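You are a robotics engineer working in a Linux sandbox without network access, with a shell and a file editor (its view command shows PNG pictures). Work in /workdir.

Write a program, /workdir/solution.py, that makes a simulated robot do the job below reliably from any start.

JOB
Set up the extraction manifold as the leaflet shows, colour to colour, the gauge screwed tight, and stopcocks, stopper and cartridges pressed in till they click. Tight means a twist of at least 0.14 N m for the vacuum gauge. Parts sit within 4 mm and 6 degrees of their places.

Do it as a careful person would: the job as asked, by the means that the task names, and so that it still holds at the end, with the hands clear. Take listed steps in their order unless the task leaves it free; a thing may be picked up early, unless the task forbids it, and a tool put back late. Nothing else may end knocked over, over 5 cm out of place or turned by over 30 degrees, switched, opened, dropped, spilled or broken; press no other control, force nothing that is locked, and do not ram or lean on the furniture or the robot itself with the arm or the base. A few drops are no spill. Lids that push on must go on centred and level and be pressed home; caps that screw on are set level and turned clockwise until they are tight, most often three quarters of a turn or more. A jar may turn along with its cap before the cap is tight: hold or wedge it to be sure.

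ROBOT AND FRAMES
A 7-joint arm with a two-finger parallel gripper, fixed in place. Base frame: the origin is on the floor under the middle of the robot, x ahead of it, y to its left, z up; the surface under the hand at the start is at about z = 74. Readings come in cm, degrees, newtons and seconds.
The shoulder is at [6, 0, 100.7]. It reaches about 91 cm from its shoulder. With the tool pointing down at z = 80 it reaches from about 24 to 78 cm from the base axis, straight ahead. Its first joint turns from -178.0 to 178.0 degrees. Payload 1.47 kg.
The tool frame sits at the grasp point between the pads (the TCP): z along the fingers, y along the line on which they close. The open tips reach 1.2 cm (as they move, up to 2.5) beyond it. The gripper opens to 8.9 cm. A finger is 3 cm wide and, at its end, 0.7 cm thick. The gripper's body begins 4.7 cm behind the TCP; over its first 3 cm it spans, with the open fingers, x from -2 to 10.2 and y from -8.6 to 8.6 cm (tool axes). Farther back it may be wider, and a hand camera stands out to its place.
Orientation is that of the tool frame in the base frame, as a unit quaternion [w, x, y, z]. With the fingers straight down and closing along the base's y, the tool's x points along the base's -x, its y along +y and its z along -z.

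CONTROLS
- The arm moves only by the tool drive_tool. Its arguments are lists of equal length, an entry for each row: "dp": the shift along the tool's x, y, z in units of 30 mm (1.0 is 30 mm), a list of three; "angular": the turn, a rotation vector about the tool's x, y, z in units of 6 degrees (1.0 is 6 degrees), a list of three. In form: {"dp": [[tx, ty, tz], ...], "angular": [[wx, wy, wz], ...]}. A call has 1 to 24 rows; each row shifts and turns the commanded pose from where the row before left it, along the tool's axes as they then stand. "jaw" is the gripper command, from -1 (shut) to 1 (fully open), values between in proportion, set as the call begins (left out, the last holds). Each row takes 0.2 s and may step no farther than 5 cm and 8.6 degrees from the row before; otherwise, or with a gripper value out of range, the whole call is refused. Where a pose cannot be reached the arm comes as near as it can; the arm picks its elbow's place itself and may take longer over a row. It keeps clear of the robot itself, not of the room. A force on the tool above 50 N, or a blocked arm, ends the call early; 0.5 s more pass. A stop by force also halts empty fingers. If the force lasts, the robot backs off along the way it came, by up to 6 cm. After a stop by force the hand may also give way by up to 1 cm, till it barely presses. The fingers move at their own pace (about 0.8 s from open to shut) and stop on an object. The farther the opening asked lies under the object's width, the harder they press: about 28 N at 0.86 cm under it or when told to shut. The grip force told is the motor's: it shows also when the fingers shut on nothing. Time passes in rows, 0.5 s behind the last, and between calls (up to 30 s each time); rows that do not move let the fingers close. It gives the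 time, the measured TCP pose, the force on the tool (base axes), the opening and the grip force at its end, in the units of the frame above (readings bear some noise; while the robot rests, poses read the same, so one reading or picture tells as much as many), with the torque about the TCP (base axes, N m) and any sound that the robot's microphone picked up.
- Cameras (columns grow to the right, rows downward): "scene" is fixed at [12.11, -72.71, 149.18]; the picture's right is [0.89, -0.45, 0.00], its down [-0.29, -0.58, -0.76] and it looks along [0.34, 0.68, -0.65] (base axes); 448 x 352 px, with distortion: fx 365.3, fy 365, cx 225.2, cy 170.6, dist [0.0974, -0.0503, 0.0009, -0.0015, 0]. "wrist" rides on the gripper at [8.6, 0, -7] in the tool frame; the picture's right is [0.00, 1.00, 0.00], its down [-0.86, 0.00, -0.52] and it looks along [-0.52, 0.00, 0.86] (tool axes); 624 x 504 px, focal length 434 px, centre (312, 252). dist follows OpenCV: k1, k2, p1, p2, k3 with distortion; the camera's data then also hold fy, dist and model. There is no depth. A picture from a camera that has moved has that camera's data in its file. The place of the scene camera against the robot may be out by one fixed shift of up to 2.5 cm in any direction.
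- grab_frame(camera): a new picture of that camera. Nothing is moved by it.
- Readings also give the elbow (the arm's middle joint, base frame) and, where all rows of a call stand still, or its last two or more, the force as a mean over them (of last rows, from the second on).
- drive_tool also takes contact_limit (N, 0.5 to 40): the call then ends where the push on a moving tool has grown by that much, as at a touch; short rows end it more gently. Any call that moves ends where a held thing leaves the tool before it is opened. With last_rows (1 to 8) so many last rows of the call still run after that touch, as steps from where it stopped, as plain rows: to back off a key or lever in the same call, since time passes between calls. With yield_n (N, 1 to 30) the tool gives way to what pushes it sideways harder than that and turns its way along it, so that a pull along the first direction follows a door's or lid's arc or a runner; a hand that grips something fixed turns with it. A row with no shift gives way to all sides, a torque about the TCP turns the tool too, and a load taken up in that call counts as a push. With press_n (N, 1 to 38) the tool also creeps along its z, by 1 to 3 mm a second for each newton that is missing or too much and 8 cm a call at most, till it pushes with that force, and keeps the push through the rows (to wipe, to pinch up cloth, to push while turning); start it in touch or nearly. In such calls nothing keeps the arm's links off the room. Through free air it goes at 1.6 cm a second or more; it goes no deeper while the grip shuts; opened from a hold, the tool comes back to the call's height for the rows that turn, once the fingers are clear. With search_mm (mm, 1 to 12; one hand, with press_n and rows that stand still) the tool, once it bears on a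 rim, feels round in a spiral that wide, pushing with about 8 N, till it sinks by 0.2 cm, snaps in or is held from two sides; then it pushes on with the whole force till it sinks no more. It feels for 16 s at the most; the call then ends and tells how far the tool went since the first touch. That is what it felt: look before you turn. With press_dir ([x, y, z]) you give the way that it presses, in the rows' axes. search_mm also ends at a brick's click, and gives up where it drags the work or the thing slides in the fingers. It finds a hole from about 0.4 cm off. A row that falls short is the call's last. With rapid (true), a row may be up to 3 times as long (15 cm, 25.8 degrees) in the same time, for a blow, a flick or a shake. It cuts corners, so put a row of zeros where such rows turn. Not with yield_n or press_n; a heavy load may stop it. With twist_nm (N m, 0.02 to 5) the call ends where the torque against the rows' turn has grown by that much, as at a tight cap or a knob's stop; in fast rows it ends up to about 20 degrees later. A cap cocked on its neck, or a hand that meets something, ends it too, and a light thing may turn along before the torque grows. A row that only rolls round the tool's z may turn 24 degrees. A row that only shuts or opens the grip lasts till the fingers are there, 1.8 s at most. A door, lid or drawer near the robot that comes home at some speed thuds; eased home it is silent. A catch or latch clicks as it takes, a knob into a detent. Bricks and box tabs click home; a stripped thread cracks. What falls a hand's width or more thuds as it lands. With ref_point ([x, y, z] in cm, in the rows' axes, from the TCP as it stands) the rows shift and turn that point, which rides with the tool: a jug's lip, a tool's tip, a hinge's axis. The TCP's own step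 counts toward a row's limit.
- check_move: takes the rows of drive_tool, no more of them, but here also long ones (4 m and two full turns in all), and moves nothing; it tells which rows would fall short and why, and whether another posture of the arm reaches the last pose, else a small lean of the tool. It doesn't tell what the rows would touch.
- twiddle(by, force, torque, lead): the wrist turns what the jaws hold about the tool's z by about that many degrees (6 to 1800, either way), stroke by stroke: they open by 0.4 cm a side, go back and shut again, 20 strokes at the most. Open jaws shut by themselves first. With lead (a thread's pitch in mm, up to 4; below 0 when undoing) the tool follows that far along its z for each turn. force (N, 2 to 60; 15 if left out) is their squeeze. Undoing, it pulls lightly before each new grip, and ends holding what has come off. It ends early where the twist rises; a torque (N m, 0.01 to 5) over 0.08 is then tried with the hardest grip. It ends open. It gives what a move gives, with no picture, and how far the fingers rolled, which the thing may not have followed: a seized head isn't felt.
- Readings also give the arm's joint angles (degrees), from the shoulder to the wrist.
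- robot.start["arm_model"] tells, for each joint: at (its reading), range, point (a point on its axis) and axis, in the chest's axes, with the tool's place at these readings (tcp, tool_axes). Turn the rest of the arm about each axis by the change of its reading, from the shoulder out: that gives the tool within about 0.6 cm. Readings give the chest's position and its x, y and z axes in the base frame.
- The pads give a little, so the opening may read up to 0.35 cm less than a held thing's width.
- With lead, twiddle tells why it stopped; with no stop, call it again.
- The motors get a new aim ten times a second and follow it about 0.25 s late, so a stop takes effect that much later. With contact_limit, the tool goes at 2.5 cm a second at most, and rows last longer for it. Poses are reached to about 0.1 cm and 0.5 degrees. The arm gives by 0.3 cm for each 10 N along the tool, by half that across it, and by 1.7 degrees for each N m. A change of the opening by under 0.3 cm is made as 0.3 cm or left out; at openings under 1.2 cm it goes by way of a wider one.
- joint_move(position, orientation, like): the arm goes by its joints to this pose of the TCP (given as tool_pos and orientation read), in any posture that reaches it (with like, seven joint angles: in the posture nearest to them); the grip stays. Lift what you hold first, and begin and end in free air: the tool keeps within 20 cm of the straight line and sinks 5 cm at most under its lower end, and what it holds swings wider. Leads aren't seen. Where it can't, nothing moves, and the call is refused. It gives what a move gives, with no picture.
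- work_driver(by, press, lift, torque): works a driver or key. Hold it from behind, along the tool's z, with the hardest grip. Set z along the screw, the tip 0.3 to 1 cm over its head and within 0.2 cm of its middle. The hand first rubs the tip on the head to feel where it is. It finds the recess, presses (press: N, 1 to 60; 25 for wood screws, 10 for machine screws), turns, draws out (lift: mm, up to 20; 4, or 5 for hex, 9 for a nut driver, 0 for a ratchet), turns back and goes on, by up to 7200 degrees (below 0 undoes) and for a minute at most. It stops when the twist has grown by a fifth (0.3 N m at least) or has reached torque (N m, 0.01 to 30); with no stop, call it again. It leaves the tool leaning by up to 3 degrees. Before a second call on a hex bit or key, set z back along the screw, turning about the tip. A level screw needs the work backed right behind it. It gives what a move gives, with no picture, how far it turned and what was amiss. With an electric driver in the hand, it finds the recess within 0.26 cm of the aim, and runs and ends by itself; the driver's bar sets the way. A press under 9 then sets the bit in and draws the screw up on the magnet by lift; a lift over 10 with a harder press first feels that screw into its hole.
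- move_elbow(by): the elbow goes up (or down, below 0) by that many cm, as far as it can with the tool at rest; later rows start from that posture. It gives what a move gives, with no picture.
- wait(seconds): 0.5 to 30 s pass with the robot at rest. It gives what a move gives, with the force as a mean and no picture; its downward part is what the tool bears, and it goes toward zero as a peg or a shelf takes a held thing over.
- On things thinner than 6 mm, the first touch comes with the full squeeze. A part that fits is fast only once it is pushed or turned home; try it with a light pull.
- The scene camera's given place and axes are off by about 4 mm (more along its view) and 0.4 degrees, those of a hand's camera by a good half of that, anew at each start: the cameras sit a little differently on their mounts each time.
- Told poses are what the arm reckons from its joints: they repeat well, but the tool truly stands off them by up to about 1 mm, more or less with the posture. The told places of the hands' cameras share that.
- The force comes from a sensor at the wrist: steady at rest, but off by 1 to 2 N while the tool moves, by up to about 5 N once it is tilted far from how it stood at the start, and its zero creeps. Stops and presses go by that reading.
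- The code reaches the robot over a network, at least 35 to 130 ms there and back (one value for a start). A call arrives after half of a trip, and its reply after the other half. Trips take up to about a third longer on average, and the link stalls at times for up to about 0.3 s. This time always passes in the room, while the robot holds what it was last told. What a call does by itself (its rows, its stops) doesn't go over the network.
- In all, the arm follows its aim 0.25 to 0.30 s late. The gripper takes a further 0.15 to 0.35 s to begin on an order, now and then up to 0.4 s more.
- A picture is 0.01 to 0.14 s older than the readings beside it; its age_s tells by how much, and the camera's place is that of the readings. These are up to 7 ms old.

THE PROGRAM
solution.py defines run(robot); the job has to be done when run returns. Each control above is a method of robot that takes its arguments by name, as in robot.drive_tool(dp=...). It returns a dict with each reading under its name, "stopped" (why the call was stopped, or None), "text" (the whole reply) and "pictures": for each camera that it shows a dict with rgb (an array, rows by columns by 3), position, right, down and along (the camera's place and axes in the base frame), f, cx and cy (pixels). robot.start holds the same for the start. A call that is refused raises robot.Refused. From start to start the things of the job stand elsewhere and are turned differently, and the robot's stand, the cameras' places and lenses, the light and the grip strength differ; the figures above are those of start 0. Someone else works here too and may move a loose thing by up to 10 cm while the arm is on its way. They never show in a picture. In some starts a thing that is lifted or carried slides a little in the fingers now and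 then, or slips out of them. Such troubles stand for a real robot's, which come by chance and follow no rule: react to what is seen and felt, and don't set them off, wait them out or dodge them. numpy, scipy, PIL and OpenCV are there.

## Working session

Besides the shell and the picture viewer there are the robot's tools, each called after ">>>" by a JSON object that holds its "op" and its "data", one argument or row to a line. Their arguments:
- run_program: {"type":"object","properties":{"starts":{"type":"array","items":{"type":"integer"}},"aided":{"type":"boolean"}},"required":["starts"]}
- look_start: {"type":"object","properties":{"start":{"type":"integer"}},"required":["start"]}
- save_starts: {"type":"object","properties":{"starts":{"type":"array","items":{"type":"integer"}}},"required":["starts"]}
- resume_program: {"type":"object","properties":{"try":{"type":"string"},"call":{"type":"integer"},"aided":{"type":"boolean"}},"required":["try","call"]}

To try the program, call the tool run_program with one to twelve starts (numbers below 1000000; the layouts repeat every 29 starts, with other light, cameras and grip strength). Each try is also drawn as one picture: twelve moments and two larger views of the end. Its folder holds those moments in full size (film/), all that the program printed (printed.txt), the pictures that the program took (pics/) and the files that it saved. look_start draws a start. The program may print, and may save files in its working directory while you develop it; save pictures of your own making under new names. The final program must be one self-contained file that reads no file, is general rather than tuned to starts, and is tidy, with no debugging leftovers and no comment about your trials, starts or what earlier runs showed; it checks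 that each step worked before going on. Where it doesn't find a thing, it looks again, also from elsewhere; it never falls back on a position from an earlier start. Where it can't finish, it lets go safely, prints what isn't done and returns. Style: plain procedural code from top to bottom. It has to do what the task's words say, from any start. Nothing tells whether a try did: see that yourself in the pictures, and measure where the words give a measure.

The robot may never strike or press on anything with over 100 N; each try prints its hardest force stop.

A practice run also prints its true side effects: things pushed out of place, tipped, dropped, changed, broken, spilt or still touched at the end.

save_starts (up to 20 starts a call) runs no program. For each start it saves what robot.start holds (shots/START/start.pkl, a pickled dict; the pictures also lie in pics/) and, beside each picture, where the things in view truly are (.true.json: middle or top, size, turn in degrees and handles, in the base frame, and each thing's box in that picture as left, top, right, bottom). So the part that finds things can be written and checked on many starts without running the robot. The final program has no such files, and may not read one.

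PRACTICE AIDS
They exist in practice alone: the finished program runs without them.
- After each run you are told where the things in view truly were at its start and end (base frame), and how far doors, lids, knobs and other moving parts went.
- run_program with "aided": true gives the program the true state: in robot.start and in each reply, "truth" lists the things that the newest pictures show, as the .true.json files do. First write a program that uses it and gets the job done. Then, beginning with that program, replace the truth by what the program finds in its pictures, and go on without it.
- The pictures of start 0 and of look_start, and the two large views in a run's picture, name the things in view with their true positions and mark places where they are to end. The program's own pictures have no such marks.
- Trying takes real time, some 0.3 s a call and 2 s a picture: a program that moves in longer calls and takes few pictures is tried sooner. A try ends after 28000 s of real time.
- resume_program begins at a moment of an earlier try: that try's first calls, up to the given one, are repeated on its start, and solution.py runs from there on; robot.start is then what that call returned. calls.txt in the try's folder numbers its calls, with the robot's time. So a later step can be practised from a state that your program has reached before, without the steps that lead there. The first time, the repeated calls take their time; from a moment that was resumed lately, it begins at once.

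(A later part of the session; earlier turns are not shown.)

```bash
cd /workdir; cat src/c_vision.py
```

```text
# ---------------------------------------------------------------- pictures

def told_camera(picture):
    return frame(np.array([picture["right"], picture["down"], picture["along"]]).T, picture["position"])


def fingertip(gap):
    """How far the fingers reach beyond the grasp point at this opening."""
    return np.interp(gap, [2.4, 4.0, 6.0, 7.5, 8.9], [2.5, 2.42, 2.15, 1.8, 1.2])


def make_view(picture):
    """A wrist picture with its white balanced, where it was taken, and what the hand hides in it."""
    rgb = picture["rgb"].astype(np.float32)
    lens = np.array([[picture["f"], 0, picture["cx"] - 0.5], [0, picture["f"], picture["cy"] - 0.5], [0, 0, 1]])
    if picture.get("dist") is not None:
        rgb = cv2.undistort(rgb, lens, np.array(picture["dist"], float))
    sample = rgb[::6, ::6].reshape(-1, 3)
    plain = sample[(np.ptp(sample, axis=1) < 0.3 * sample.max(1)) & (sample.min(1) > 40) & (sample.max(1) < 245)]
    if len(plain) > 100:
        rgb /= np.median(plain / plain.mean(1, keepdims=True), axis=0).astype(np.float32)
    tool, rotation = tool_pose(), told_camera(picture)[:3, :3]
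    lever = rotation @ STATE["mount"][:3, :3].T @ STATE["mount"][:3, 3]
    view = dict(rgb=rgb, lens=lens, tool=tool, told=frame(rotation, tool[:3, 3] + lever))
    gap = STATE["reading"]["finger_gap"]
    inner, tip = gap / 2 - 0.2, fingertip(gap)
    hulls = [apply(tool, corners((-1.8, 1.8, side * inner, side * (inner + thick), tip - 5.5, end)))
             for side in (-1, 1) for thick, end in ((1.2, tip + 0.3), (1.9, tip - 0.6), (4.0, tip - 3.0))]
    if STATE["held"]:
        hulls += [apply(tool @ STATE["grip"], corners(box)) for box in BOXES[kind_of(STATE["held"])]]
    view["fingers"] = stack([(tool, (-1.6, 1.6, side * (gap / 2 + 0.1), side * (gap / 2 + 1.3), tip - 6, tip))
                             for side in (-1, 1)])
    view["hidden"] = np.uint8(np.any([shadow(view, points) for points in hulls], axis=0))
    return view


def camera_of(view):
    return view["told"] @ STATE["correction"]


def project(view, points):
    seen = apply(inverse(camera_of(view)), points) @ view["lens"].T
    return (seen[..., :2] / np.maximum(seen[..., 2:], 0.5)).astype(np.float32)


def shadow(view, points):
    """The pixels that the hull of these points covers."""
    hull = cv2.convexHull(np.int32(8 * project(view, points)))
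    return cv2.fillConvexPoly(np.zeros(view["rgb"].shape[:2], np.uint8), hull, 1, shift=3) > 0


def at_height(view, pixel, z):
    """The point at this height that a pixel shows, or None."""
    camera = camera_of(view)
    ray = unit(camera[:3, :3] @ np.linalg.solve(view["lens"], [*pixel, 1.0]))
    return camera[:3, 3] + ray * (z - camera[2, 3]) / ray[2] if ray[2] < -0.4 else None


def layers_of(view):
    """Maps of each colour, brightness, plain ground, dark and white spots; blank where the hand is."""
    if "layers" not in view:
        rgb = cv2.GaussianBlur(view["rgb"], (0, 0), 0.6)
        hue, saturation, _ = cv2.split(cv2.cvtColor(rgb, cv2.COLOR_RGB2HSV))
        vivid = np.clip((saturation - 0.22) / 0.12, 0, 1) * np.clip((np.ptp(rgb, axis=2) - 8) / 6, 0, 1)
        layers = {colour: vivid * np.clip((26 - np.abs(wrap(hue - angle))) / 8, 0, 1)
                  for colour, angle in HUES.items()}
        light = np.log(rgb.mean(2) + 4)
        scale = view["lens"][0, 0] / max(camera_of(view)[2, 3] - TABLE - 2, 12)
        small, large = (np.ones((int(size * scale) | 1,) * 2, np.uint8) for size in (2.4, 5.0))
        coarse = cv2.medianBlur(np.uint8(45 * light[::4, ::4]), int(2 * scale) | 1)
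        usual = cv2.resize(coarse, light.shape[::-1]).astype(np.float32) / 45
        layers.update(light=light, vivid=vivid, pale=np.clip((light - usual - 0.15) / 0.15, -1, 1 - 2 * vivid),
                      plain=np.clip((0.4 - np.abs(light - usual)) / 0.15, 0, 1) * (1 - vivid),
                      dark=cv2.morphologyEx(light, cv2.MORPH_BLACKHAT, small) / 0.9,
                      white=cv2.morphologyEx(light, cv2.MORPH_TOPHAT, large) / 0.8 * (1 - vivid))
        view["layers"] = {key: np.where(view["hidden"] * (key != "vivid"), np.nan, layer).astype(np.float32)
                          for key, layer in layers.items()}
    return view["layers"]


def read(view, layer, points):
    pixels = project(view, points)
    return cv2.remap(layers_of(view)[layer], pixels[..., 0], pixels[..., 1], cv2.INTER_LINEAR, borderValue=np.nan)


# ---------------------------------------------------------------- finding things

def blobs(view, layer, smallest, largest, z):
    """The middles of a layer's blobs that, at this height, have an area in this range."""
    camera, found = camera_of(view), []
    for threshold in (0.5, 0.85):
        _, _, stats, centres = cv2.connectedComponentsWithStats(np.uint8(layers_of(view)[layer] > threshold))
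        for area, centre in zip(stats[1:, 4], centres[1:]):
            point = at_height(view, centre, z) if area > 5 else None
            if point is not None and all(np.linalg.norm(point - other) > 0.3 for other in found):
                depth = (point - camera[:3, 3]) @ camera[:3, 2]
                if smallest < area * (depth / view["lens"][0, 0]) ** 2 < largest:
                    found.append(point)
    return found


def match(views, tests, anchor, floor, guesses):
    """How well the views show a template on this floor, 0 to 1, for each guess (x, y, heading) of its anchor."""
    least, total = np.ones(len(guesses)), np.zeros(len(guesses))
    for layer, points, *rest in tests:
        alive = least > 0.15
        if not alive.any():
            break
        spin, origin = np.exp(1j * np.radians(guesses[alive, 2:])), guesses[alive, :1] + 1j * guesses[alive, 1:2]

        def values(points):
            flat = origin + spin * (points[:, 0] - anchor[0] + 1j * (points[:, 1] - anchor[1]))
            world = np.stack([flat.real, flat.imag, np.broadcast_to(floor + points[:, 2], flat.shape)], -1)
            return np.hstack([read(view, layer, world) for view in views])

        passed = values(points)
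        if layer == "light":
            passed = np.clip(1 + (passed - values(rest[0]) - np.log(rest[1])) / abs(0.5 * np.log(rest[1])), 0, 1)
        elif rest:
            passed = 1 - passed
        share = np.nansum(passed, 1) / np.maximum(np.isfinite(passed).sum(1), 0.9 * len(points))
        least[alive] = np.minimum(least[alive], share)
        total[alive] += share
    return 0.75 * least + 0.25 * total / len(tests)


def best_match(views, tests, anchor, point, leeway, headings):
    """The template's best score and frame with its anchor near this point."""
    steps, floor = np.linspace(-1, 1, 5), point[2] - anchor[2]
    guesses = spots(point[0] + leeway * steps, point[1] + leeway * steps, headings)
    spread = np.array([leeway / 2, leeway / 2, headings[1] - headings[0]])
    for _ in range(3):
        scores = match(views, tests, anchor, floor, guesses)
        best = guesses[scores.argmax()]
        if scores.max() < 0.25:
            break
        near = (scores > scores.max() - 0.02) & (np.abs(guesses - best) <= 2 * spread).all(1)
        best = guesses[near].mean(0)
        guesses, spread = best + spots(steps, steps, steps) * spread, spread / 2
    return scores.max(), level((best[0], best[1], floor), best[2]) @ shift((-anchor[0], -anchor[1], 0))


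def find(views, name, near=None, floor=TABLE, least=0.55):
    """The likeliest poses of a thing in the views, best first. What is known as another thing is left out."""
    others, found = opaque(name, *riders_of(name), *bases_of(name)), []
    for (layer, smallest, largest, anchor, leeway), tests, own in templates(name):
        doubtful = lying(own) and floor > TABLE or kind_of(name) == "tube"    # its pale ends may not show
        tests = tests[:2] if doubtful else tests
        points = np.vstack([test[1] for test in tests])
        step = np.clip(25 / np.linalg.norm((points - anchor)[:, :2], axis=1).max(), 2, 10)
        for view in views:
            for point in blobs(view, layer, smallest, largest, floor + anchor[2]):
                if near is not None and np.linalg.norm((point - near)[:2]) > MOVED + np.hypot(*anchor[:2]):
                    continue
                eye = camera_of(view)[:3, 3]
                if doubtful and floor != max(floors(point)):
                    continue
                if not in_sight(others, eye, [point + 1.3 * unit(point - eye) * (name == "gauge")]).all():
                    continue
                score, pose = best_match([view], tests, anchor, point, leeway, np.arange(0, 360, step))
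                if score < least:
                    continue
                scores, point = [score], apply(pose, anchor)
                for other in views:
                    if (other is not view and np.isfinite(read(other, "light", apply(pose, points)[None])).all()
                            and in_sight(others, camera_of(other)[:3, 3], [point]).all()):
                        scores.append(best_match([other], tests, anchor, point, 0.3,
                                                 heading(pose[:3, 0]) + step * np.arange(-1, 2))[0])
                if np.mean(scores) > least:
                    found += [((sum(scores) + 0.5) / (len(scores) + 1) + 0.2 * score, turned(pose, anchor, spin) @ own)
                              for spin in (0, 180)[:1 + doubtful]]
    STATE["found"] = found  #DBG
    poses = []
    for _, pose in sorted(found, key=lambda one: -one[0]):
        if all(apart(pose, better) > 1.5 for better in poses):
            poses.append(pose)
    return poses[:3]


def find_leaflet(views):
    """The leaflet stands behind the tank; its lower edge is a long white line on the table."""
    along = np.linspace(-20, 20, 15)
    tests = [("light", spots(along, 0.5, 0.9), spots(along, -1.2, 0), 1.3),
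             ("light", spots([-20, -19, 19, 20], 0.6, 1.0), spots([-22.5, -23.5, 22.5, 23.5], 0, 0), 1.3)]
    tank = THINGS["tank"]
    tries = [best_match(views, tests, (0, 0, 0), apply(tank, (x, y, 0)), 2.0,
                        heading(tank[:3, 0]) + np.arange(-24, 25, 3))
             for x in range(-15, 16, 5) for y in range(10, 41, 5)]
    score, pose = max(tries, key=lambda one: one[0])
    return [pose] if score > 0.55 else []


# ---------------------------------------------------------------- measuring things

def outline(form, sizes, eye):
    """Points on a form's edges as seen from the eye, the way the edge runs there, and the way out."""
    spokes = circle(0, 0, 1, 24)
    around = np.cross(Z, spokes)
    if form == "ring":
        shown = slice(None, None, 1 if sizes[0] > 0.6 else 2) if unit(eye)[2] > 0.25 else slice(0)
        return sizes[0] * spokes[shown], around[shown], spokes[shown]
    if form == "plate":
        length, width = sizes
        long = spots(np.arange(1 - length, length - 0.9, 0.5), [-width, width], 0)
        short = spots([-length, length], np.arange(1 - width, width - 0.9, 0.5), 0)
        outward = np.r_[np.sign(long * Y), np.sign(short * X)]
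        return np.r_[long, short], np.cross(Z, outward), outward
    low, high, radius = sizes
    graze = radius / max(np.hypot(*eye[:2]), radius)
    facing = spokes @ way(heading(eye)) - graze
    sides = np.array([way(heading(eye) + side * np.degrees(np.arccos(graze))) for side in (-1, 1)])
    heights = np.linspace(low + 0.08 + 0.2 * (form == "pin"), high - 0.08, max(3, int((high - low) / 0.25)))
    pieces = [(radius * sides + Z * z, np.array([Z, Z]), sides) for z in heights]
    ends = {"sides": [], "pin": [(low, -1, 0.12)]}.get(form, [(low, -1, radius), (high, 1, radius)])
    for z, up, rim in ends:
        shown = facing < -0.2 if form != "sleeve" and (eye[2] - z) * up > 0 else facing > 0.2
        shown &= (rim > 0.3) | (np.abs(facing) > 0.7) & (np.arange(24) % (1 if form == "pin" else 2) == 0)
        pieces.append((rim * spokes[shown] + Z * z, around[shown], up * Z + spokes[shown] * (form != "sleeve")))
    return [np.concatenate(column) for column in zip(*pieces)]


def behind_body(points, eye, low, radius):
    """Which points a part's own round body hides from the eye, all in the part's frame."""
    rays = points[:, None] + unit(eye - points)[:, None] * np.arange(0.1, 3, 0.15)[:, None]
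    return ((np.hypot(rays[..., 0], rays[..., 1]) < radius - 0.04) & (rays[..., 2] > low) & (rays[..., 2] < 0)).any(1)


def trace(view, name, shape, pose, reach):
    """Look across each edge: its points in sight, their normals, how far off and how sharp it is, and which show."""
    eye, pieces = camera_of(view)[:3, 3], []
    for form, place, sizes, weights in shape:
        here = pose @ place
        points, runs, outward = outline(form, sizes, apply(inverse(here), eye))
        pieces.append([apply(here, points + 0.05 * step) for step in (0, runs, outward)]
                      + [np.tile(weights, (len(points), 1)), np.full(len(points), 5.0 if form == "plate" else 1.0)])
    points, ahead, outside, weights, stretch = [np.concatenate(column) for column in zip(*pieces)]
    if kind_of(name) in PARTS:
        radius, body, _ = PARTS[kind_of(name)]
        free = ~behind_body(apply(inverse(pose), points), apply(inverse(pose), eye), -body, radius)
        points, ahead, outside, weights, stretch = [one[free] for one in (points, ahead, outside, weights, stretch)]
    if len(points) == 0:
        return points, np.zeros((0, 2)), np.zeros(0), np.zeros(0), np.zeros(0, bool)
    pixels = project(view, points)
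    runs = unit(project(view, ahead) - pixels)
    normals = runs[:, ::-1] * [1, -1]
    normals *= np.sign(np.sum(normals * (project(view, outside) - pixels), 1, keepdims=True))
    steps = np.arange(-reach - 3, reach + 3.1, 0.5)
    across = pixels[:, None] + steps[:, None] * normals[:, None]
    profile = 0
    for along in np.linspace(-1, 1, 5):
        grid = (across + (along * stretch[:, None] * runs)[:, None]).astype(np.float32)
        profile += cv2.remap(view["rgb"], grid[..., 0], grid[..., 1], cv2.INTER_LINEAR,
                             borderMode=cv2.BORDER_REPLICATE) / 5
    fall = -2 * gaussian_filter1d(np.einsum("nsc,nc->ns", profile, weights), 1.6, order=1)
    rows = np.arange(len(points))
    peak = 5 + (fall / (1 + (steps / (1.5 * reach)) ** 2))[:, 5:-5].argmax(1)
    before, top, after = fall[rows, peak - 1], fall[rows, peak], fall[rows, peak + 1]
    offset = steps[peak] + np.clip(0.25 * (before - after) / np.minimum(before - 2 * top + after, -1e-6), -1, 1)
    sharp = np.clip((top * np.sqrt(stretch) - 1.2) / 3, 0, 1) * (np.abs(steps[peak]) <= reach)
    grid = across[:, [len(steps) // 2 - 4, len(steps) // 2 + 4]].astype(np.float32)
    shown = ~cv2.remap(view["hidden"] * np.uint8(name != STATE["held"]), grid[..., 0], grid[..., 1],
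                       cv2.INTER_NEAREST, borderValue=1).any(1)
    shown &= in_sight(view["fingers"] if name == STATE["held"] else opaque(name, *["brass"] * (name == "tank")),
                      eye, points)
    return points[shown], normals[shown], offset[shown], sharp[shown], shown


def fit(views, name, prior, axes, spread, reaches=(8, 5, 3, 2, 2), calibrate=False):
    """Move a thing till its edges lie on those in the views; gives its pose and the share that then fits.

    spread tells how far off the prior may be: along the three axes, then in turns about them.
    To calibrate, the camera's correction is fitted as well.
    """
    spread = np.r_[spread[:3], np.radians(spread[3:]), [0.4] * 3, np.radians([0.4] * 3)]
    shape = edges(name)
    count, change, pose, share = 12 if calibrate else 6, np.zeros(12), prior, 0.0
    for reach in reaches:
        slopes, offsets, sharps, whole = [], [], [], 0
        for view in views:
            points, normals, offset, sharp, shown = trace(view, name, shape, pose, reach)
            camera = camera_of(view)
            seen = apply(inverse(camera), points)
            pull = np.c_[normals, -np.sum(normals * seen[:, :2], 1) / seen[:, 2]] * view["lens"][0, 0] / seen[:, 2:]
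            world = pull @ camera[:3, :3].T
            slopes.append(np.c_[world @ axes, np.cross(points - pose[:3, 3], world) @ axes,
                                -pull, -np.cross(seen, pull)][:, :count])
            offsets.append(offset)
            sharps.append(sharp)
            whole += len(shown) * (kind_of(name) in PARTS and lying(pose) and name != STATE["held"])
        slope, offset, sharp = np.vstack(slopes), np.concatenate(offsets), np.concatenate(sharps)
        if len(offset) < 10:
            return prior, 0.0
        stiffness, step = np.diag(spread[:count] ** -2.0), np.zeros(count)
        for tolerance in np.geomspace(reach, max(0.6, reach / 4), 6):
            weight = sharp / (1 + ((offset - slope @ step) / tolerance) ** 2) ** 2
            step = np.linalg.solve(slope.T * weight @ slope + stiffness,
                                   slope.T * weight @ offset - stiffness @ change[:count])
        share = np.sum(sharp * (np.abs(offset - slope @ step) < 1.0)) / max(len(offset), 0.8 * whole)
        change[:count] += step
        pose = frame(cv2.Rodrigues(axes @ change[3:6])[0] @ prior[:3, :3], prior[:3, 3] + axes @ change[:3])
        if calibrate:
            STATE["correction"] = frame(cv2.Rodrigues(change[9:])[0], change[6:9])
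    return pose, share


def handle_score(view, name, pose):
    """How much white a stopcock's knob, hub and handle cover in the view, less what else they cover."""
    def rod(place, low, high, radius):
        return shadow(view, apply(pose @ place, np.r_[circle(0, low, radius, 16), circle(0, high, radius, 16)]))

    layers, across = layers_of(view), shift(-1.95 * Z) @ turn(Y, 90)
    body, knob = rod(np.eye(4), -3.0, 0, 0.6), rod(across, -0.8, -0.5, 0.34)
    handle = rod(across, 0.5, 0.95, 0.34) | rod(shift(1.08 * X), -2.55, -0.9, 0.15)
    front, back = (handle, knob) if apply(inverse(pose), camera_of(view)[:3, 3])[0] > 0 else (knob, handle)
    return np.nansum(1 - 2 * layers["vivid"][front & body]) + np.nansum(layers["pale"][(front | back) & ~body])


def handle_side(views, name, pose):
    """A stopcock's pose, spun about its axis so that its handle is where the views show it."""
    return max((pose @ turn(Z, spin) for spin in range(0, 360, 10)),
               key=lambda guess: sum(handle_score(view, name, guess) for view in views))


def freedoms(tool, name, pose):
    """The axes along and about which a thing may be off this pose, by how much, and other poses it may have."""
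    kind, held = kind_of(name), name == STATE["held"]
    if held and kind in PARTS:
        aside, along = unit(np.cross(tool[:3, 1], pose[:3, 2])), pose[:3, 2]
        turns = (1, 0.5, 15) if abs(tool[:3, 2] @ along) > 0.95 else (4, 0.5 if kind == "cartridge" else 1.5, 1)
        return (np.array([aside, np.cross(along, aside), along]).T, (0.06, 0.05, 0.4, *turns),
                [pose @ shift(Z * slid) for slid in (-0.3, 0.3, -0.6)])
    if held:
        return tool[:3, :3], (0.5, 0.2, 0.5, 1, 0.6, 2), [shift(-Z * slid) @ pose for slid in (0.4, 0.8)]
    if kind in PARTS and lying(pose):
        return (site(pose)[:3, :3], (0.5, 0.5, 0.06, 15, 0.2, 10),
                [pose @ shift(Z * along) for along in (-0.4, 0.4)]
                + [turned(pose, (0, 0, -PARTS[kind][1] / 2), angle) for angle in (-14, 14, 180)])
    return (np.eye(3), (0.5, 0.5, 0.08, 0.3, 0.3, 15 if kind in PARTS else 3),
            [turned(pose, GAUGE_PORT, side * angle) for angle in range(2, 32, 2) for side in (-1, 1)
             if kind == "tank"])


def refit(views, name, pose):
    """Fit a thing from this pose and from others round it; if that is poor, let it lean as well."""
    held = name == STATE["held"]
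    pose = pose if held else at_rest(name, pose)
    axes, spread, others = freedoms(views[0]["tool"], name, pose)
    fitted, share = pose, 0.0
    for prior in [pose] + others:
        other, more = fit(views, name, prior, axes, spread)
        if more > share + 0.08 * (held and share > 0):
            fitted, share = other, more
        if share > 0.75:
            break
    if kind_of(name) == "stopcock" and not held and ON.get(name) != "lid":
        fitted, share = fit(views, name, at_rest(name, handle_side(views, name, fitted)), axes, spread, (4, 3, 2, 2))
    if 0.2 < share < 0.65 and kind_of(name) in PARTS and lying(pose) and not held:
        leaning, more = fit(views, name, fitted, axes, np.maximum(spread, (0, 0, 0.4, 0, 6, 0)))
        lowest = min(apply(leaning - fitted, [(0, 0, 0), (0, 0, -PARTS[kind_of(name)][1])])[:, 2])
        if more > share + 0.15 and lowest > -0.12:
            note(f"leaning {share:.2f}")  #DBG
            fitted, share = leaning, more
    note(f"measure {name} {share:.2f} d{((fitted - pose)[:3, 3] @ axes).round(2)} r{(pose[:3, :3] @ turn_between(pose, fitted) @ axes).round(1)} at {fitted[:3, 3].round(2)}")  #DBG
    return fitted, share


def measure(views, name, guesses=(), least=0.45):
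    """Make a thing's pose exact from its edges; tells whether enough of them were found."""
    fitted, share = max((refit(views, name, pose) for pose in guesses or [THINGS[name]]), key=lambda one: one[1])
    if name == STATE["held"] or name in ON and kind_of(name) in PARTS:    # it is hemmed in, and dim
        least -= 0.17
    if share > least:
        move_to(name, fitted)
        if name == STATE["held"]:
            STATE["grip"] = inverse(views[0]["tool"]) @ fitted
    return share > least


# ---------------------------------------------------------------- clearance

def stack(boxes):
    """Boxes, each with its pose, as arrays of rotations, middles and half sizes."""
    boxes = [(pose, np.reshape(box, (3, 2))) for pose, box in boxes]
    return (np.reshape([pose[:3, :3] for pose, _ in boxes], (-1, 3, 3)),
            np.reshape([apply(pose, box.mean(1)) for pose, box in boxes], (-1, 1, 3)),
            np.reshape([np.ptp(box, axis=1) / 2 for _, box in boxes], (-1, 1, 3)))


def distances(boxes, points):
    """Each point's distance from the nearest box, below zero inside it."""
    rotations, middles, halves = boxes
    beyond = np.abs((points - middles) @ rotations) - halves
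    return (np.linalg.norm(np.maximum(beyond, 0), axis=2) + np.minimum(beyond.max(2), 0)).min(0, initial=99)


def in_sight(boxes, eye, points):
    """Which points no box hides from the eye."""
    rotations, middles, halves = boxes
    start, rays = (eye - middles) @ rotations, (np.asarray(points) - eye) @ rotations + 1e-9
    faces = np.array([(-halves - start) / rays, (halves - start) / rays])
    entry, leave = faces.min(0).max(2), faces.max(0).min(2)
    return ~((entry < leave) & (entry < 0.997) & (leave > 0)).any(0)


def hand_points(gap):
    """Points all over the hand in the tool frame, each with the room that it needs."""
    tip, half = fingertip(gap), gap / 2
    fingers = np.vstack([spots(np.linspace(-1.6, 1.6, 5), [half, half + 0.7], tip - np.array([0, 0.8, 1.8, 3])),
                         spots([-0.8, 0, 0.8], half + 1.3, tip - np.array([0.9, 1.8, 3]))])
    knuckle = 5.0 + 0.36 * gap
    body = np.vstack([spots([-1.4, 1.4], [half + 0.4, half + 2.0], tip - 4.2),
                      spots([-1.4, 1.4], (half + 2.0 + knuckle) / 2, tip - 5.8),
                      spots([-1.6, 1.6], knuckle, [-5.2, -7.5]),
                      spots([-2.0, 0.6, 3.2], [1.2, 3.0, 4.8], [-5.2, -7.6, -10, -12.5, -15]),
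                      spots(-5.1, 1.2, [-8.8, -11.6]), spots([5.5, 8.2, 10.5], 1.0, [-6.9, -9.5])])
    points = np.r_[fingers, body]
    room = np.r_[np.full(len(fingers), ARM["berth"]), np.full(len(body), 1.0)]
    return np.r_[points, points * (1, -1, 1)], np.r_[room, room]


def arm_points(joints):
    """Balls that cover the wrist and the forearm: their middles and radii."""
    tool, points, axes = forward(joints)
    forearm = unit(points[3] - points[5])
    balls = [(apply(tool, (0, 0, z)), 5.0) for z in (-17, -21, -25, -28)]
    balls += [(points[5] + forearm * back + axes[5] * side, 5.2) for back in (0, 6, 12) for side in (-4.5, 0, 4.5)]
    balls += [(points[5] + forearm * back, 7.5) for back in (18, 24, 30)]
    return [np.array(column) for column in zip(*balls)]


def load_points(name):
    """Points all over a thing's boxes, in its own frame."""
    return np.vstack([spots(*[np.linspace(low, high, 2 + int((high - low) / 2.5))
                              for low, high in np.reshape(box, (3, 2))]) for box in BOXES[kind_of(name)]])


def surroundings(*leave_out):
    return stack([(pose, box) for name, pose in THINGS.items() if name not in (*leave_out, STATE["held"])
                  for box in BOXES[kind_of(name)]])


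def opaque(*leave_out):
    return surroundings("tank", "table's end", *leave_out)


def room_for(boxes, points, needs=0.0, low=False):
    """The room left round these points. For work low down, the table counts only where they meet it."""
    over_table = np.min(points[:, 2] - TABLE + 0.2 - needs)
    return min(np.min(distances(boxes, points) - needs), over_table * (20 if low else 1))


def clearance(boxes, pose, gap, load=None, joints=None, low=False):
    """The room left round hand, arm and load with the tool at this pose; -9 if it cannot go there."""
    points, needs = hand_points(gap)
    room = room_for(boxes, apply(pose, points), needs, low)
    if load is not None:
        room = min(room, room_for(boxes, apply(pose, load)))
    if joints is None and room > -1:
        joints = posture(pose)
    return -9.0 if joints is None else min(room, room_for(boxes, *arm_points(joints)))
```

```bash
cd /workdir; cat src/d_motion.py src/e_looking.py
```

```text
# ---------------------------------------------------------------- moving

OPEN = 3.0    # with this much room all round, the arm may swing by its joints
WIDE = 8.88   # the jaws' full opening
STILL = [[0.0, 0.0, 0.0]]


def note(text):  #DBG
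    STATE.setdefault("log", []).append(f"{STATE.get('calls', 0)} t{STATE['reading']['t']:.0f} {text}")  #DBG
    if "robot" in STATE: open("log.txt", "a").write(STATE["log"][-1] + "\n")  #DBG
  #DBG
  #DBG
def order(control, **arguments):
    """Give the robot an order, listen for a click, and notice if the load has slipped out."""
    try:
        reply = STATE["reading"] = getattr(STATE["robot"], control)(**arguments)
    except STATE["robot"].Refused as refusal:
        raise ValueError(f"a move was refused: {refusal}") from None
    STATE["calls"] = STATE.get("calls", 0) + 1  #DBG
    if reply.get("stopped") or reply.get("heard"): note(f"{control}: {str(reply.get('stopped'))[:60]} heard {reply.get('heard')} F{reply['ft_force']} at {reply['tool_pos']}")  #DBG
    STATE["clicked"] |= "snap" in str(reply.get("heard"))
    name = STATE["held"]
    if name:
        THINGS[name] = tool_pose() @ STATE["grip"]
        if reply["finger_gap"] < 0.5 or "left the tool" in str(reply["stopped"]):
            STATE["held"] = None
            mark_fallen(name, True)
            raise RuntimeError(f"the {name} slipped out of the fingers")
    return reply


def set_jaws(gap):
    if abs(gap - STATE["reading"]["finger_gap"]) > 0.25:
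        order("drive_tool", dp=STILL, angular=STILL, jaw=float(np.clip(2 * gap / WIDE - 1, -1, 1)))


def follow(poses, **options):
    """Drive the tool through these poses, one for each row; tells whether it got to the end."""
    for first in range(0, len(poses), 24):
        chain = [tool_pose()] + poses[first:first + 24]
        steps = [inverse(a) @ b for a, b in zip(chain, chain[1:])]
        if order("drive_tool", dp=[(step[:3, 3] / 3).tolist() for step in steps],
                 angular=[(turn_between(np.eye(4), step) / 6).tolist() for step in steps], **options)["stopped"]:
            return False
    return True


def line(start, end, step):
    spin = turn_between(start, end)
    count = int(max(apart(start, end) / step, np.linalg.norm(spin) / 5)) + 1
    return [shift((end - start)[:3, 3] * share) @ start @ turn(spin, share)
            for share in np.arange(1, count + 1) / count]


def glide(goal, step=1.5, **options):
    return follow(line(tool_pose(), goal, step), **options)


def settle(goal, point=(0, 0, 2)):
    """Go to a pose nearby and correct it till this point of the tool is truly there."""
    for _ in range(3):
        if not glide(goal, 0.5, contact_limit=6):
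            return False
        if np.linalg.norm(apply(tool_pose(), point) - apply(goal, point)) < 0.05:
            break
    return True


def room_at(boxes, pose, joints=None):
    """The room left round the hand as it is now, and round what it holds."""
    load = apply(STATE["grip"], load_points(STATE["held"])) if STATE["held"] else None
    return clearance(boxes, pose, STATE["reading"]["finger_gap"], load, joints)


def way_out(boxes, pose):
    """The nearest pose in the open to which a straight line leads from here, or the roomiest such."""
    first = room_at(boxes, pose)
    inward, back = -way(bearing(pose[:3, 3])[0]), -pose[:3, 2]
    ends = [(min(first, OPEN), 0, pose)]
    for cost, direction in enumerate([Z, Z + back, back, Z + inward, Z + 3 * inward] * int(first < OPEN)):
        for length in range(1, 25):
            end = shift(unit(direction) * length) @ pose
            room = room_at(boxes, end)
            if room < min(first, 0.3) - 0.3 or room == -9 and length > 2:
                break
            ends.append((min(room, OPEN), -length - 2 * cost, end))
            if room >= OPEN:
                break
    return max(ends, key=lambda end: end[:2])[2]


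def raised(pose, height):
    """The posture for this pose higher up, and as much nearer the robot as the arm needs; or None."""
    inward = -way(bearing(pose[:3, 3])[0])
    options = (posture(shift(Z * height + inward * nearer) @ pose) for nearer in (0, 3, 6, 10, 15, 20, -5))
    return next((joints for joints in options if joints is not None), None)


def swing(start, end):
    """The postures on the way from one to the other, a few degrees apart."""
    return np.linspace(start, end, 2 + int(np.degrees(np.abs(end - start).max()) / 3))[1:]


def legs(start, end):
    """The postures that split a swing so that, in each leg, the tool keeps close to a straight line."""
    path = np.array([forward(joints)[0][:3, 3] for joints in np.linspace(start, end, 9)])
    if np.linalg.norm(path - np.linspace(path[0], path[-1], 9), axis=1).max() < 4:
        return [end]
    return legs(start, (start + end) / 2) + legs((start + end) / 2, end)


def ladder(joints, is_clear):
    """Postures that take the tool straight up from this one, as far as that is clear."""
    rungs = [joints]
    while len(rungs) < 9:
        higher = solve(shift(3 * Z) @ forward(rungs[-1])[0], rungs[-1])
        if higher is None or not all(map(is_clear, swing(rungs[-1], higher))):
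            break
        rungs.append(higher)
    return rungs


def explore(start, end, is_clear):
    """Grow two trees of clear postures at random till they meet; gives the postures between their roots."""
    random, room = np.random.default_rng(0), np.radians([20, 35, 15, 35, 40, 40, 30])
    ladders = ladder(start, is_clear), ladder(end, is_clear)
    low = np.maximum(np.vstack(ladders).min(0) - room, ARM["limits"][:, 0] + 0.1)
    high = np.minimum(np.vstack(ladders).max(0) + room, ARM["limits"][:, 1] - 0.1)
    trees = [[rungs[:i + 1] for i in range(len(rungs))] for rungs in ladders]
    for attempt in range(3000):
        target = random.uniform(low, high)
        for tree, steps in zip(trees[::(-1) ** attempt], (4, 99)):
            branch = min(tree, key=lambda branch: np.linalg.norm(branch[-1] - target))
            reached = list(itertools.takewhile(is_clear, swing(branch[-1], target)[:steps]))
            if not reached:
                break
            target = reached[-1]
            tree.append(branch + [target])
        if np.allclose(trees[0][-1][-1], trees[1][-1][-1]):
            return trees[0][-1][1:] + trees[1][-1][-2:0:-1]
    raise RuntimeError("there is no clear way for the arm")


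def plan_swings(boxes, goal):
    """Poses and postures that lead clear of everything from the present one to the goal."""
    here, start, end = tool_pose(), joint_angles(), posture(goal)
    ends = [(start, room_at(boxes, here, start)), (end, room_at(boxes, goal, end))]

    def is_clear(joints):
        offs = [np.degrees(np.abs(joints - one).max()) for one, _ in ends]
        needed = min(OPEN - 1, *[room - 0.4 + off / 30 for off, (_, room) in zip(offs, ends)])
        return room_at(boxes, forward(joints)[0], joints) > needed and mast_room(joints) > -3

    def joined(*stops):
        return all(stop is not None for stop in stops) and all(
            is_clear(joints) for a, b in zip(stops, stops[1:]) for joints in swing(a, b))

    def routes():
        yield []
        for extra in (2, 6, 12):
            over = [raised(pose, max(here[2, 3], goal[2, 3]) + extra - pose[2, 3]) for pose in (here, goal)]
            yield from (over[:1], over[1:], over)

    stops = next((route for route in routes() if joined(start, *route, end)), None)
    if stops is None:
        stops, rest = [], explore(start, end, is_clear) + [end]
        while len(rest) > 1:
            last = next((i for i in range(len(rest))[::-1] if joined(([start] + stops)[-1], rest[i])), 0)
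            stops, rest = stops + rest[:-1][last:last + 1], rest[last + 1:]
        note(f"way explored {len(stops)}")  #DBG
    stops = [stop for a, b in zip([start] + stops, stops + [end]) for stop in legs(a, b)]
    return [(forward(stop)[0], stop) for stop in stops[:-1]] + [(goal, end)]


def travel(goal):
    """Go out into the open, swing over, and come in to the goal along a straight line."""
    boxes = surroundings()
    if room_at(boxes, goal) < -0.5:
        raise RuntimeError("there is no room for the hand")
    near = apart(tool_pose(), goal) < 16 and np.linalg.norm(turn_between(tool_pose(), goal)) < 20
    needed = min(1.0, room_at(boxes, tool_pose(), joint_angles()) - 0.2, room_at(boxes, goal) - 0.2)
    if not (near and all(room_at(boxes, pose) > needed for pose in line(tool_pose(), goal, 1.5))):
        out = way_out(boxes, tool_pose())
        if apart(out, tool_pose()) > 0.5 and not glide(out, contact_limit=12):
            raise RuntimeError("the hand met something on its way out")
        for pose, joints in plan_swings(boxes, way_out(boxes, goal)):
            try:
                arrived = not order("joint_move", position=pose[:3, 3].tolist(), orientation=quaternion(pose),
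                                    like=np.degrees(joints).tolist())["stopped"]
            except ValueError as error:
                note(f"refused {str(error)[:150]}")  #DBG
                path = [forward(step)[0] for step in swing(joint_angles(), joints)[:-1]] + [pose]
                arrived = follow([part for a, b in zip([tool_pose()] + path, path) for part in line(a, b, 3)])
            if np.degrees(np.abs(joint_angles() - joints).max()) > 6: note(f"deviates {np.degrees(joint_angles()).round()} {np.degrees(joints).round()}")  #DBG
            if not arrived:
                raise RuntimeError("the arm was stopped on its way")
    guard = {"contact_limit": 8} if room_at(boxes, goal) < OPEN else {}
    if apart(tool_pose(), goal) > 0.3 and not glide(goal, **guard):
        raise RuntimeError("the hand met something on its way in")


# ---------------------------------------------------------------- looking

SURVEYED = ["lid", "rack", "tank", "leaflet", "cartridge stand", "tube stand", "stopcock stand",
            *[f"{colour} {kind}" for kind in ("cartridge", "stopcock") for colour in HUES],
            "gauge", "gauge stand", "stopper"]


def look():
    order("wait", seconds=0.5)
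    picture = STATE["robot"].grab_frame(camera="wrist")["pictures"]["wrist"]
    STATE["calls"] += 1  #DBG
    pickle.dump(dict(picture={k: v for k, v in picture.items() if k != "rgb"}, things=THINGS, on=ON, done=DONE, reading={k: v for k, v in STATE["reading"].items() if k not in ("pictures", "truth", "text")}, state={k: v for k, v in STATE.items() if k not in ("robot", "reading", "log", "found")}), open(f"v{STATE['calls']:04d}.pkl", "wb"))  #DBG
    return make_view(picture)


def viewpoint(point, distance, orientation, above):
    """The tool pose that shows a point this many degrees above the middle of the picture."""
    camera = orientation @ STATE["mount"]
    sight = camera[:3, :3] @ [0, -np.sin(np.radians(above)), np.cos(np.radians(above))]
    return shift(point - distance * sight - camera[:3, 3]) @ orientation


def look_at(name, point, distance, tilts=(0, 15, -15, 30), turns=(0, 45, -45, 90, -90), easy=False):
    """A view of a point of this thing from above, as near to the first choices as there is room for.

    For an easy one, poses come first in which the arm has much room and is not folded up.
    """
    boxes, blinds = surroundings(), surroundings(name, *riders_of(name), *bases_of(name))
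    if STATE["held"]:
        poses = [viewpoint(point, distance + more, turn(Z, spin) @ frame(tool_pose()[:3, :3]), 24)
                 for more in (0, 5, 10, 15) for spin in (0, 30, -30, 60, -60, 90, -90, 135, -135, 180)]
    else:
        poses = [viewpoint(point, distance + more, hand(bearing(point)[0] + spin, 25 + tilt), 6)
                 for more in (0, 4, 8, 14) for tilt in tilts for spin in turns]
    for margin, room, fold in [(1.0, OPEN + 1, 155)] * easy + [(1.0, 1.5, 180), (-9.0, 1.5, 180)]:
        for pose in poses:
            sight = np.linspace(point + 2 * Z, (pose @ STATE["mount"])[:3, 3], 30)
            if (distances(blinds, sight).min() > margin and room_at(boxes, pose) > room
                    and (STATE["held"] or clearance(boxes, pose, WIDE) > room) and posture(pose)[3] < np.radians(fold)):
                travel(pose)
                if not STATE["held"]:
                    set_jaws(WIDE)
                return look()
    raise RuntimeError(f"there is no place from which to see the {name}")


def overview(angle, outer):
    """A view from high up over the table's outer or inner half at this bearing."""
    orientation = hand(angle, 45 if outer else 20)
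    eye = ARM["points"][0] * (1, 1, 0) + way(angle) * (55 if outer else 50) + Z * (TABLE + 41)
    travel(shift(eye - apply(orientation, STATE["mount"][:3, 3])) @ orientation)
    if not STATE["held"]:
        set_jaws(WIDE)
    return look()


def survey(offset):
    """Views of the whole table; the tank, which stands in its middle, tells how far it goes each way."""
    views = [overview(angle + offset, outer) for outer, angle in
             ((0, 46), (0, 23), (0, 0), (1, 0), (1, 23), (1, 46))]
    tanks = [THINGS["tank"]] if "tank" in THINGS else find(views, "tank")
    facing = heading(tanks[0][:3, 1]) if tanks else 23.0
    left = [angle + offset for angle in (69, 92) if angle + offset < min(facing + 72, 97)]
    right = [angle + offset for angle in (-23, -46, -69) if angle + offset > facing - 66]
    stations = ([(1, angle) for angle in left] + [(0, angle) for angle in left[::-1] + right]
                + [(1, angle) for angle in right[::-1] if angle > facing - 52])
    return views + [overview(angle, outer) for outer, angle in stations]


def sightings(views, name, anywhere=False, least=0.55):
    """Where the views may show a thing. One that is part of a stack is found by the stack's plainest member."""
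    if name == "leaflet":
        return find_leaflet(views) if "tank" in THINGS else []
    if name not in THINGS:
        return find(views, name)
    root = ([name] + bases_of(name))[-1]
    mark = next((one for one in ("lid", "rack", "gauge") if root == "tank" and one in DONE), root)
    old, poses = THINGS[mark], []
    heights = [TABLE if mark == root else old[2, 3] - PARTS["gauge"][2] * (mark == "gauge")]
    if mark == root and kind_of(mark) in PARTS and (anywhere or old[2, 3] > TABLE + 2):
        heights = floors()
    for floor in heights:
        for pose in find(views, mark, None if anywhere else middle(mark), floor, least):
            if mark in ("gauge", "gauge stand") and not lying(pose):
                pose = level(pose[:3, 3], heading(old[:3, 0]))
            elif mark in HOLES and pose[:3, 0] @ old[:3, 0] < 0:
                pose = pose @ turn(Z, 180)
            poses.append(pose @ inverse(old) @ THINGS[name])
    return poses


def notice(views, known):
    """Measure what is close to a lying part. Someone may have moved others: note those now plainly elsewhere."""
    around, loose = apply(THINGS[known], load_points(known)), lying(THINGS[known])
    for name in SURVEYED:
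        if name in THINGS and name not in (known, "leaflet", "tank", STATE["held"], *ON):
            moved = [pose for pose in sightings(views, name, least=0.8)[:1] if apart(pose, THINGS[name]) > 1.5]
            close = loose and distances(stack([(THINGS[name], BOXES[kind_of(name)][0])]), around).min() < 2.5
            if (moved or close) and not measure(views, name, least=0.6) and moved and measure(views, name, moved, 0.65):
                print(f"The {name} has been moved.")


def inspect(name):
    """Take a close look at a thing and measure it; tells whether it was there."""
    kind = kind_of(name)
    if kind in ("tank", "brass"):
        point, distance = ((3, 0, 11), 29) if kind == "tank" else (GAUGE_PORT, 20)
        views = [look_at(name, apply(THINGS[name], point), distance)]
    elif kind in PARTS and kind != "gauge" and name in ON:
        views = [look_at(name, THINGS[name][:3, 3] - 2 * Z, 20, (30, -25, 15, 40))]
    else:
        views = [look_at(name, middle(name), 22 if kind in PARTS else 28, easy=True)]
    found = name in ON and measure(views, name) or measure(views, name, sightings(views, name) + [THINGS[name]])
    notice(views, name)
    return found


def locate(name):
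    """Make a thing's pose exact. Where it has gone, look farther and farther afield."""
    if inspect(name):
        return
    if name in ON and name != "brass":
        locate(ON[name])
        if inspect(name):
            return
        mark_fallen(name, False)
    root = ([name] + bases_of(name))[-1]
    for offset in (None, 11, -5):
        note(f"searching {name} {offset}")  #DBG
        views = [look_at(name, middle(name), 34, easy=True)] if offset is None else survey(offset)
        for pose in sightings(views, name, anywhere=True):
            move_to(root, pose @ inverse(THINGS[name]) @ THINGS[root])
            if inspect(name):
                return
    raise RuntimeError(f"the {name} is not to be found")


def take_stock():
    """Find everything on the table, and the free places between the things."""
    for offset in (0, 11, -5):
        views = survey(offset)
        for name in [name for name in SURVEYED if name not in THINGS]:
            for pose in sightings(views, name)[:1]:
                THINGS[name] = pose
                if name == "tank":
                    THINGS["brass"], ON["brass"] = pose, "tank"
        missing = [name for name in SURVEYED if name not in (*THINGS, "leaflet", "gauge stand", "cartridge stand")]
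        if not missing:
            break
    else:
        raise RuntimeError("not found: " + ", ".join(missing))
    if "gauge stand" in THINGS:
        THINGS["gauge stand"] = level(THINGS["gauge stand"][:3, 3], heading(THINGS["stopcock stand"][:3, 0]))
    points = np.vstack([apply(THINGS[name], corners(BOXES[kind_of(name)][0])) for name in THINGS])
    THINGS["table's end"] = THINGS["tank"] @ shift(X * (apply(inverse(THINGS["tank"]), points)[:, 0].max() + 12))
    hull = cv2.convexHull(np.float32(points[:, :2]))
    grid = spots(np.arange(-30, 80, 3.0), np.arange(-70, 80, 3.0), TABLE)
    STATE["spots"] = np.array([spot for spot in grid if 34 < bearing(spot)[1] < 66
                               and cv2.pointPolygonTest(hull, spot[:2].tolist(), True) > 4])


def calibrate():
    """Work out how the camera truly sits on the hand, from several views of one row of holes."""
    name = "stopcock stand"
    for _ in range(3):
        STATE["correction"] = np.eye(4)
        locate(name)
        views = [look_at(name, middle(name), 22, (tilt, tilt / 2, 0), (spin, 0.7 * spin, 0.4 * spin))
                 for spin, tilt in ((0, -25), (70, -15), (110, 15), (0, 25), (-70, -15), (-110, 15))]
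        pose, share = fit(views, name, level(THINGS[name][:3, 3] * (1, 1, 0) + Z * TABLE, heading(THINGS[name][:3, 0])),
                          np.eye(3), (1, 1, 0.1, 0.3, 0.3, 3), (16, 12, 8, 5, 3, 2, 2), calibrate=True)
        note(f"calibrate {share:.2f} {pose[:3, 3].round(2)} {STATE['correction'][:3, 3].round(2)}")  #DBG
        if share > 0.75:
            move_to(name, pose)
            return
    raise RuntimeError("the camera could not be calibrated")


def read_tubes():
    """Tell from the coloured bands which tube stands in which hole."""
    stand, places = "tube stand", HOLES["tube stand"][0]
    for tilts in ((30, 40, 20), (-25, -15), (20, 10)):
        locate(stand)
        point = THINGS[stand][:3, 3] + 8 * Z
        across = wrap(2 * (heading(THINGS[stand][:3, 1]) - bearing(point)[0])) / 2
        view = look_at(stand, point, 26, tilts, (across, across / 2, 0))
        bands = apply(THINGS[stand], spots(places, 0, (7.8, 8.4, 9.0)))
        bands += 0.8 * unit((camera_of(view)[:3, 3] - bands) * (1, 1, 0))
        shown = {colour: np.nan_to_num(read(view, colour, bands.reshape(5, 3, 3))).mean(1) for colour in HUES}
        colours = max(itertools.permutations(HUES), key=lambda row: sum(shown[row[i]][i] for i in range(5)))
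        note(f"tubes {colours} {[round(float(shown[c][i]), 2) for i, c in enumerate(colours)]}")  #DBG
        if all(shown[colour][i] > 0.5 for i, colour in enumerate(colours)):
            for colour, x in zip(colours, places):
                THINGS[f"{colour} tube"], ON[f"{colour} tube"] = THINGS[stand] @ shift((x, 0, 10.5)), stand
            return
    raise RuntimeError("the tubes' colours could not be read")
```

```bash
cd /workdir; cat src/f_planning.py
```

```text
# ---------------------------------------------------------------- choosing how to hold and where to put

FROM_ABOVE = {"tube": 2.0, "gauge": 1.9, "stopcock": 0.7}    # how far the fingers come down a standing part
FROM_BEHIND = {"tube": 2.5, "gauge": 1.4, "stopcock": 0.4, "stopper": 0.45, "cartridge": 2.9}    # and a lying one
FINS = {"rack": (11.3, 4.0, 2.8, 2.8), "lid": (6.6, 4.4, 1.25, 2.2)}    # height, length, grip on faces and on ends
LOOSE = 0.9    # how far the jaws open to let go


def depth_in(name, base):
    return SEATS[kind_of(name), kind_of(base)][1] if base else 0.0


def holding(point, orientation, width, cost, fitting):
    """A hold that has the fingers' lowest part at this point. A fitting one lets the part be put in its seat."""
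    corner = 1.6 * np.sign(np.round(orientation[2, 0], 2))
    return dict(tool=shift(point) @ orientation @ shift((corner, 0, -fingertip(width))),
                width=width, cost=cost, fitting=fitting)


def holds(name):
    """The ways to take a thing as it now rests, in the frame of its site, the plainest first."""
    kind, pose = kind_of(name), THINGS[name]
    if kind in FINS:
        top, length, on_faces, on_ends = FINS[kind]
        return [holding(Z * (top - grip), hand(angle + side, pitch), width, cost + abs(pitch) / 15, True)
                for pitch in (0, 12, 24, 36, 48, -12, -24) for side in (0, 180)
                for angle, width, grip, cost in ((90, 1.2, on_faces, 0), (0, length, on_ends, 2))]
    radius, body, length = PARTS[kind]
    if not lying(pose):
        pitches, asides = {"tube": ((0, 10, 20, -10), (0, 0.5, -0.5)), "gauge": ((0, 20, 40, -20), (0,))}.get(
            kind, ((0,), (0,)))
        return [holding(-Z * FROM_ABOVE[kind] + way(angle) * aside, hand(angle, pitch), 2 * radius,
                        abs(pitch) / 5 + abs(aside) / 2 + abs(wrap(angle - 180)) / 10 * (kind == "stopcock"), True)
                for pitch in pitches for aside in asides for angle in range(0, 360, 15)] * (kind in FROM_ABOVE)
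    low = -Z * (LYING[kind][0] - max(0.1, radius - 1) - 0.1 * (pose[2, 3] > TABLE + 2.5))
    found = [holding(X * FROM_BEHIND[kind] + low, hand(0, pitch), 2 * radius, abs(pitch - 60) / 5, True)
             for pitch in ((60, 52, 66, 45) if body > 4 else (60, 66, 54))]
    across = 2.05 if kind == "stopcock" and abs(pose[2, 0]) < 0.6 else 2 * radius
    waist = {"stopcock": 2.0, "cartridge": 3.6}.get(kind, body / 2)
    for angle, pitch in itertools.product(range(0, 360, 15), (0, 10, 20, 40, 55, -10, -20, -27, -35)):
        sine, cosine = np.abs(way(angle)[1::-1])
        endwise = length * sine + across * cosine < (across + 3.2 * sine) / max(cosine, 0.01)
        width = length * sine + across * cosine if endwise else (across + 3.2 * sine) / cosine
        cost = abs(pitch) / 20 + 12 * sine * cosine + 3 * endwise
        insets = (0, 1.1, -1.1) if pitch == 0 else (0.2 * np.sign(pitch), 11 / pitch, 21 / pitch)
        alongs = (0,) if endwise or body < 3 else (0, 1, -1) if body < 4 else (0, 1.2, -1.2, 2.2, -2.2)
        found += [holding(X * (length / 2 if endwise else waist + along) + low - inset * way(angle), hand(angle, pitch),
                          width, cost + abs(along) + abs(inset), False)
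                  for inset in insets for along in alongs if width < 8]
    return found


def effort(boxes, pose, gap, away):
    """How awkward it is for the hand to be at this pose and to draw away from it; infinite if it cannot."""
    room = np.inf
    for share in (0, 1, 0.5, 0.2):
        room = min(room, clearance(boxes, shift(away * share) @ pose, gap, low=True))
        if room < -0.05:
            return np.inf
    *_, twist, bend, roll = np.degrees(posture(pose))
    strain = (abs(twist) + abs(roll)) / 120 + np.clip((35 - bend) / 20, 0, 2)
    return 3 * max(0, 0.6 - room) + 0.5 * max(0, 2 - room) + strain


def rate(boxes, pose, hold):
    """The hold on a thing at this pose, with the opening and the way in that suit it best, and its whole cost."""
    tool, best = site(pose) @ hold["tool"], dict(hold, cost=np.inf)
    if clearance(boxes, tool, hold["width"] + 0.6, low=True) < -0.05:
        return best
    failures = sum(apart(tool, old) < 0.8 and np.linalg.norm(turn_between(tool, old)) < 5 for old in STATE["failed"])
    for slant, (play, extra) in itertools.product((0, 1, 9), ((1.4, 0), (0.9, 1), (0.6, 2))):
        cost = hold["cost"] + 5 * failures + extra + min(slant, 2)
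        if best["cost"] > cost + 1:
            away, opening = 5 * unit(Z - slant * tool[:3, 2]), min(hold["width"] + play, WIDE)
            cost += effort(boxes, tool, opening, away)
            if cost < best["cost"]:
                best = dict(hold, cost=cost, opening=opening, away=away)
    return best


def rank(boxes, pose, options, margin):
    """The holds that come within this margin of the best, rated and in order."""
    rated, least = [], np.inf
    for hold in sorted(options, key=lambda hold: hold["cost"]):
        if hold["cost"] < least + margin:
            rated.append(rate(boxes, pose, hold))
            least = min(least, rated[-1]["cost"])
    return sorted(rated, key=lambda hold: hold["cost"])


def best_seat(name, grip, width, base):
    """The seat in this base that is easiest to reach with this grip: its cost and its pose there."""
    upright_only = base == home_of(name) and kind_of(name) in ("gauge", "stopcock")
    if base not in THINGS or (kind_of(name), kind_of(base)) not in SEATS or upright_only and grip[2, 2] > -0.99:
        return np.inf, None
    boxes, away, best = surroundings(name), Z * (depth_in(name, base) + 4), (np.inf, None)
    for seat in seats(name, base):
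        cost = effort(boxes, THINGS[base] @ seat @ inverse(grip), width + LOOSE, away)
        if base == "stopcock stand" and cost < best[0]:    # it is to be taken again with its knob to the camera
            again = holding(-Z * FROM_ABOVE["stopcock"], hand(180), 1.2, 0, True)["tool"]
            cost += min(effort(boxes, THINGS[base] @ seat @ again, 2.6, 5 * Z), 8)
        best = min(best, (cost, seat), key=lambda one: one[0])
    return best


def best_spot(name, grip, width, rest, next_hold):
    """A free place on the table for a thing that rested like this, where the next hold on it comes easy."""
    boxes, load, best = surroundings(name), load_points(name), (np.inf, None)
    centre = corners(BOXES[kind_of(name)][0]).mean(0)
    here = apply(rest, centre) * (1, 1, 0)
    if lying(rest):
        here[2] = at_rest(name, rest)[2, 3] - LYING[kind_of(name)][0] - TABLE
    places = STATE["spots"] * (1, 1, 0)
    costs = (np.linalg.norm(places - here, axis=1) / 40
             + np.maximum(0, 5 - distances(boxes, STATE["spots"] + Z)) / 2)
    for first, spot in sorted(zip(costs, places), key=lambda one: one[0])[:60]:
        for spin in range(0, 360, 30):
            pose = level(spot, bearing(spot)[0] + spin - heading(site(rest)[:3, 0])) @ shift(-here) @ rest
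            if first + 1 < best[0] and distances(boxes, apply(pose, load)).min() > 1.5:
                cost = first + effort(boxes, site(pose) @ next_hold["tool"], next_hold["width"] + 1.4, 5 * Z)
                if cost < best[0]:
                    cost += effort(boxes, pose @ inverse(grip), width + LOOSE, 5 * Z)
                    best = min(best, (cost, pose), key=lambda one: one[0])
    return best


def best_move(name, aside):
    """The cost of the best hold on a thing, that hold, the base to take it to and its pose there."""
    pose, options = THINGS[name], holds(name)
    boxes = surroundings(name) if kind_of(name) in PARTS else surroundings()
    fitting = rank(boxes, pose, [hold for hold in options if hold["fitting"]], 6)
    best, home = (np.inf, None, None, None), home_of(name)
    for detour, base in ((0, home), (4, f"{kind_of(name)} stand"), (10, None)):
        stays = base == ON.get(name, "") and (base != home or kind_of(name) == "stopcock")
        if best[0] < detour or stays or base is None and name in ON or base and aside:
            continue
        ranked = fitting if base or kind_of(name) in FINS else rank(
            boxes, pose, [hold for hold in options if not hold["fitting"]], 0)
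        for tried, hold in enumerate(ranked):
            if detour + hold["cost"] >= best[0] or best[0] < np.inf and tried > (12 if base else 1):
                break
            grip = inverse(site(pose) @ hold["tool"]) @ pose
            cost, seat = (best_seat(name, grip, hold["width"], base) if base
                          else best_spot(name, grip, hold["width"], pose, options[0]))
            best = min(best, (detour + hold["cost"] + cost, hold, base, seat), key=lambda one: one[0])
    return best


def plan(name, aside=False):
    """The next move of a thing, or one that only sets it aside: hold, base (None for the table) and pose there."""
    for ease, berth in ((1, 0.15), (0, 0.15), (0, -0.25)):
        ARM.update(ease=ease, berth=berth)
        cost, hold, base, seat = best_move(name, aside)
        if cost < np.inf:
            note(f"plan {name} -> {base} cost {cost:.1f} ease {ease} berth {berth} hold {hold['cost']:.1f} w{hold['width']:.1f} pitch {np.degrees(np.arcsin(hold['tool'][2, 0])):.0f} head {heading(hold['tool'][:3, 0]):.0f} seat {seat[:3, 3].round(1)} {heading(site(seat)[:3, 0]):.0f}")  #DBG
            ARM["ease"] -= 0.2    # leeway for the small corrections that come on the way
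            return hold, base, seat
    return None


def neighbours(name):
    """The other parts that lie close to a thing, the nearest first."""
    around = apply(THINGS[name], load_points(name))
    gaps = {other: distances(stack([(pose, BOXES[kind_of(other)][0])]), around).min()
            for other, pose in THINGS.items() if other != name and lying(pose)}
    return [other for other in sorted(gaps, key=gaps.get) if gaps[other] < 5]
```

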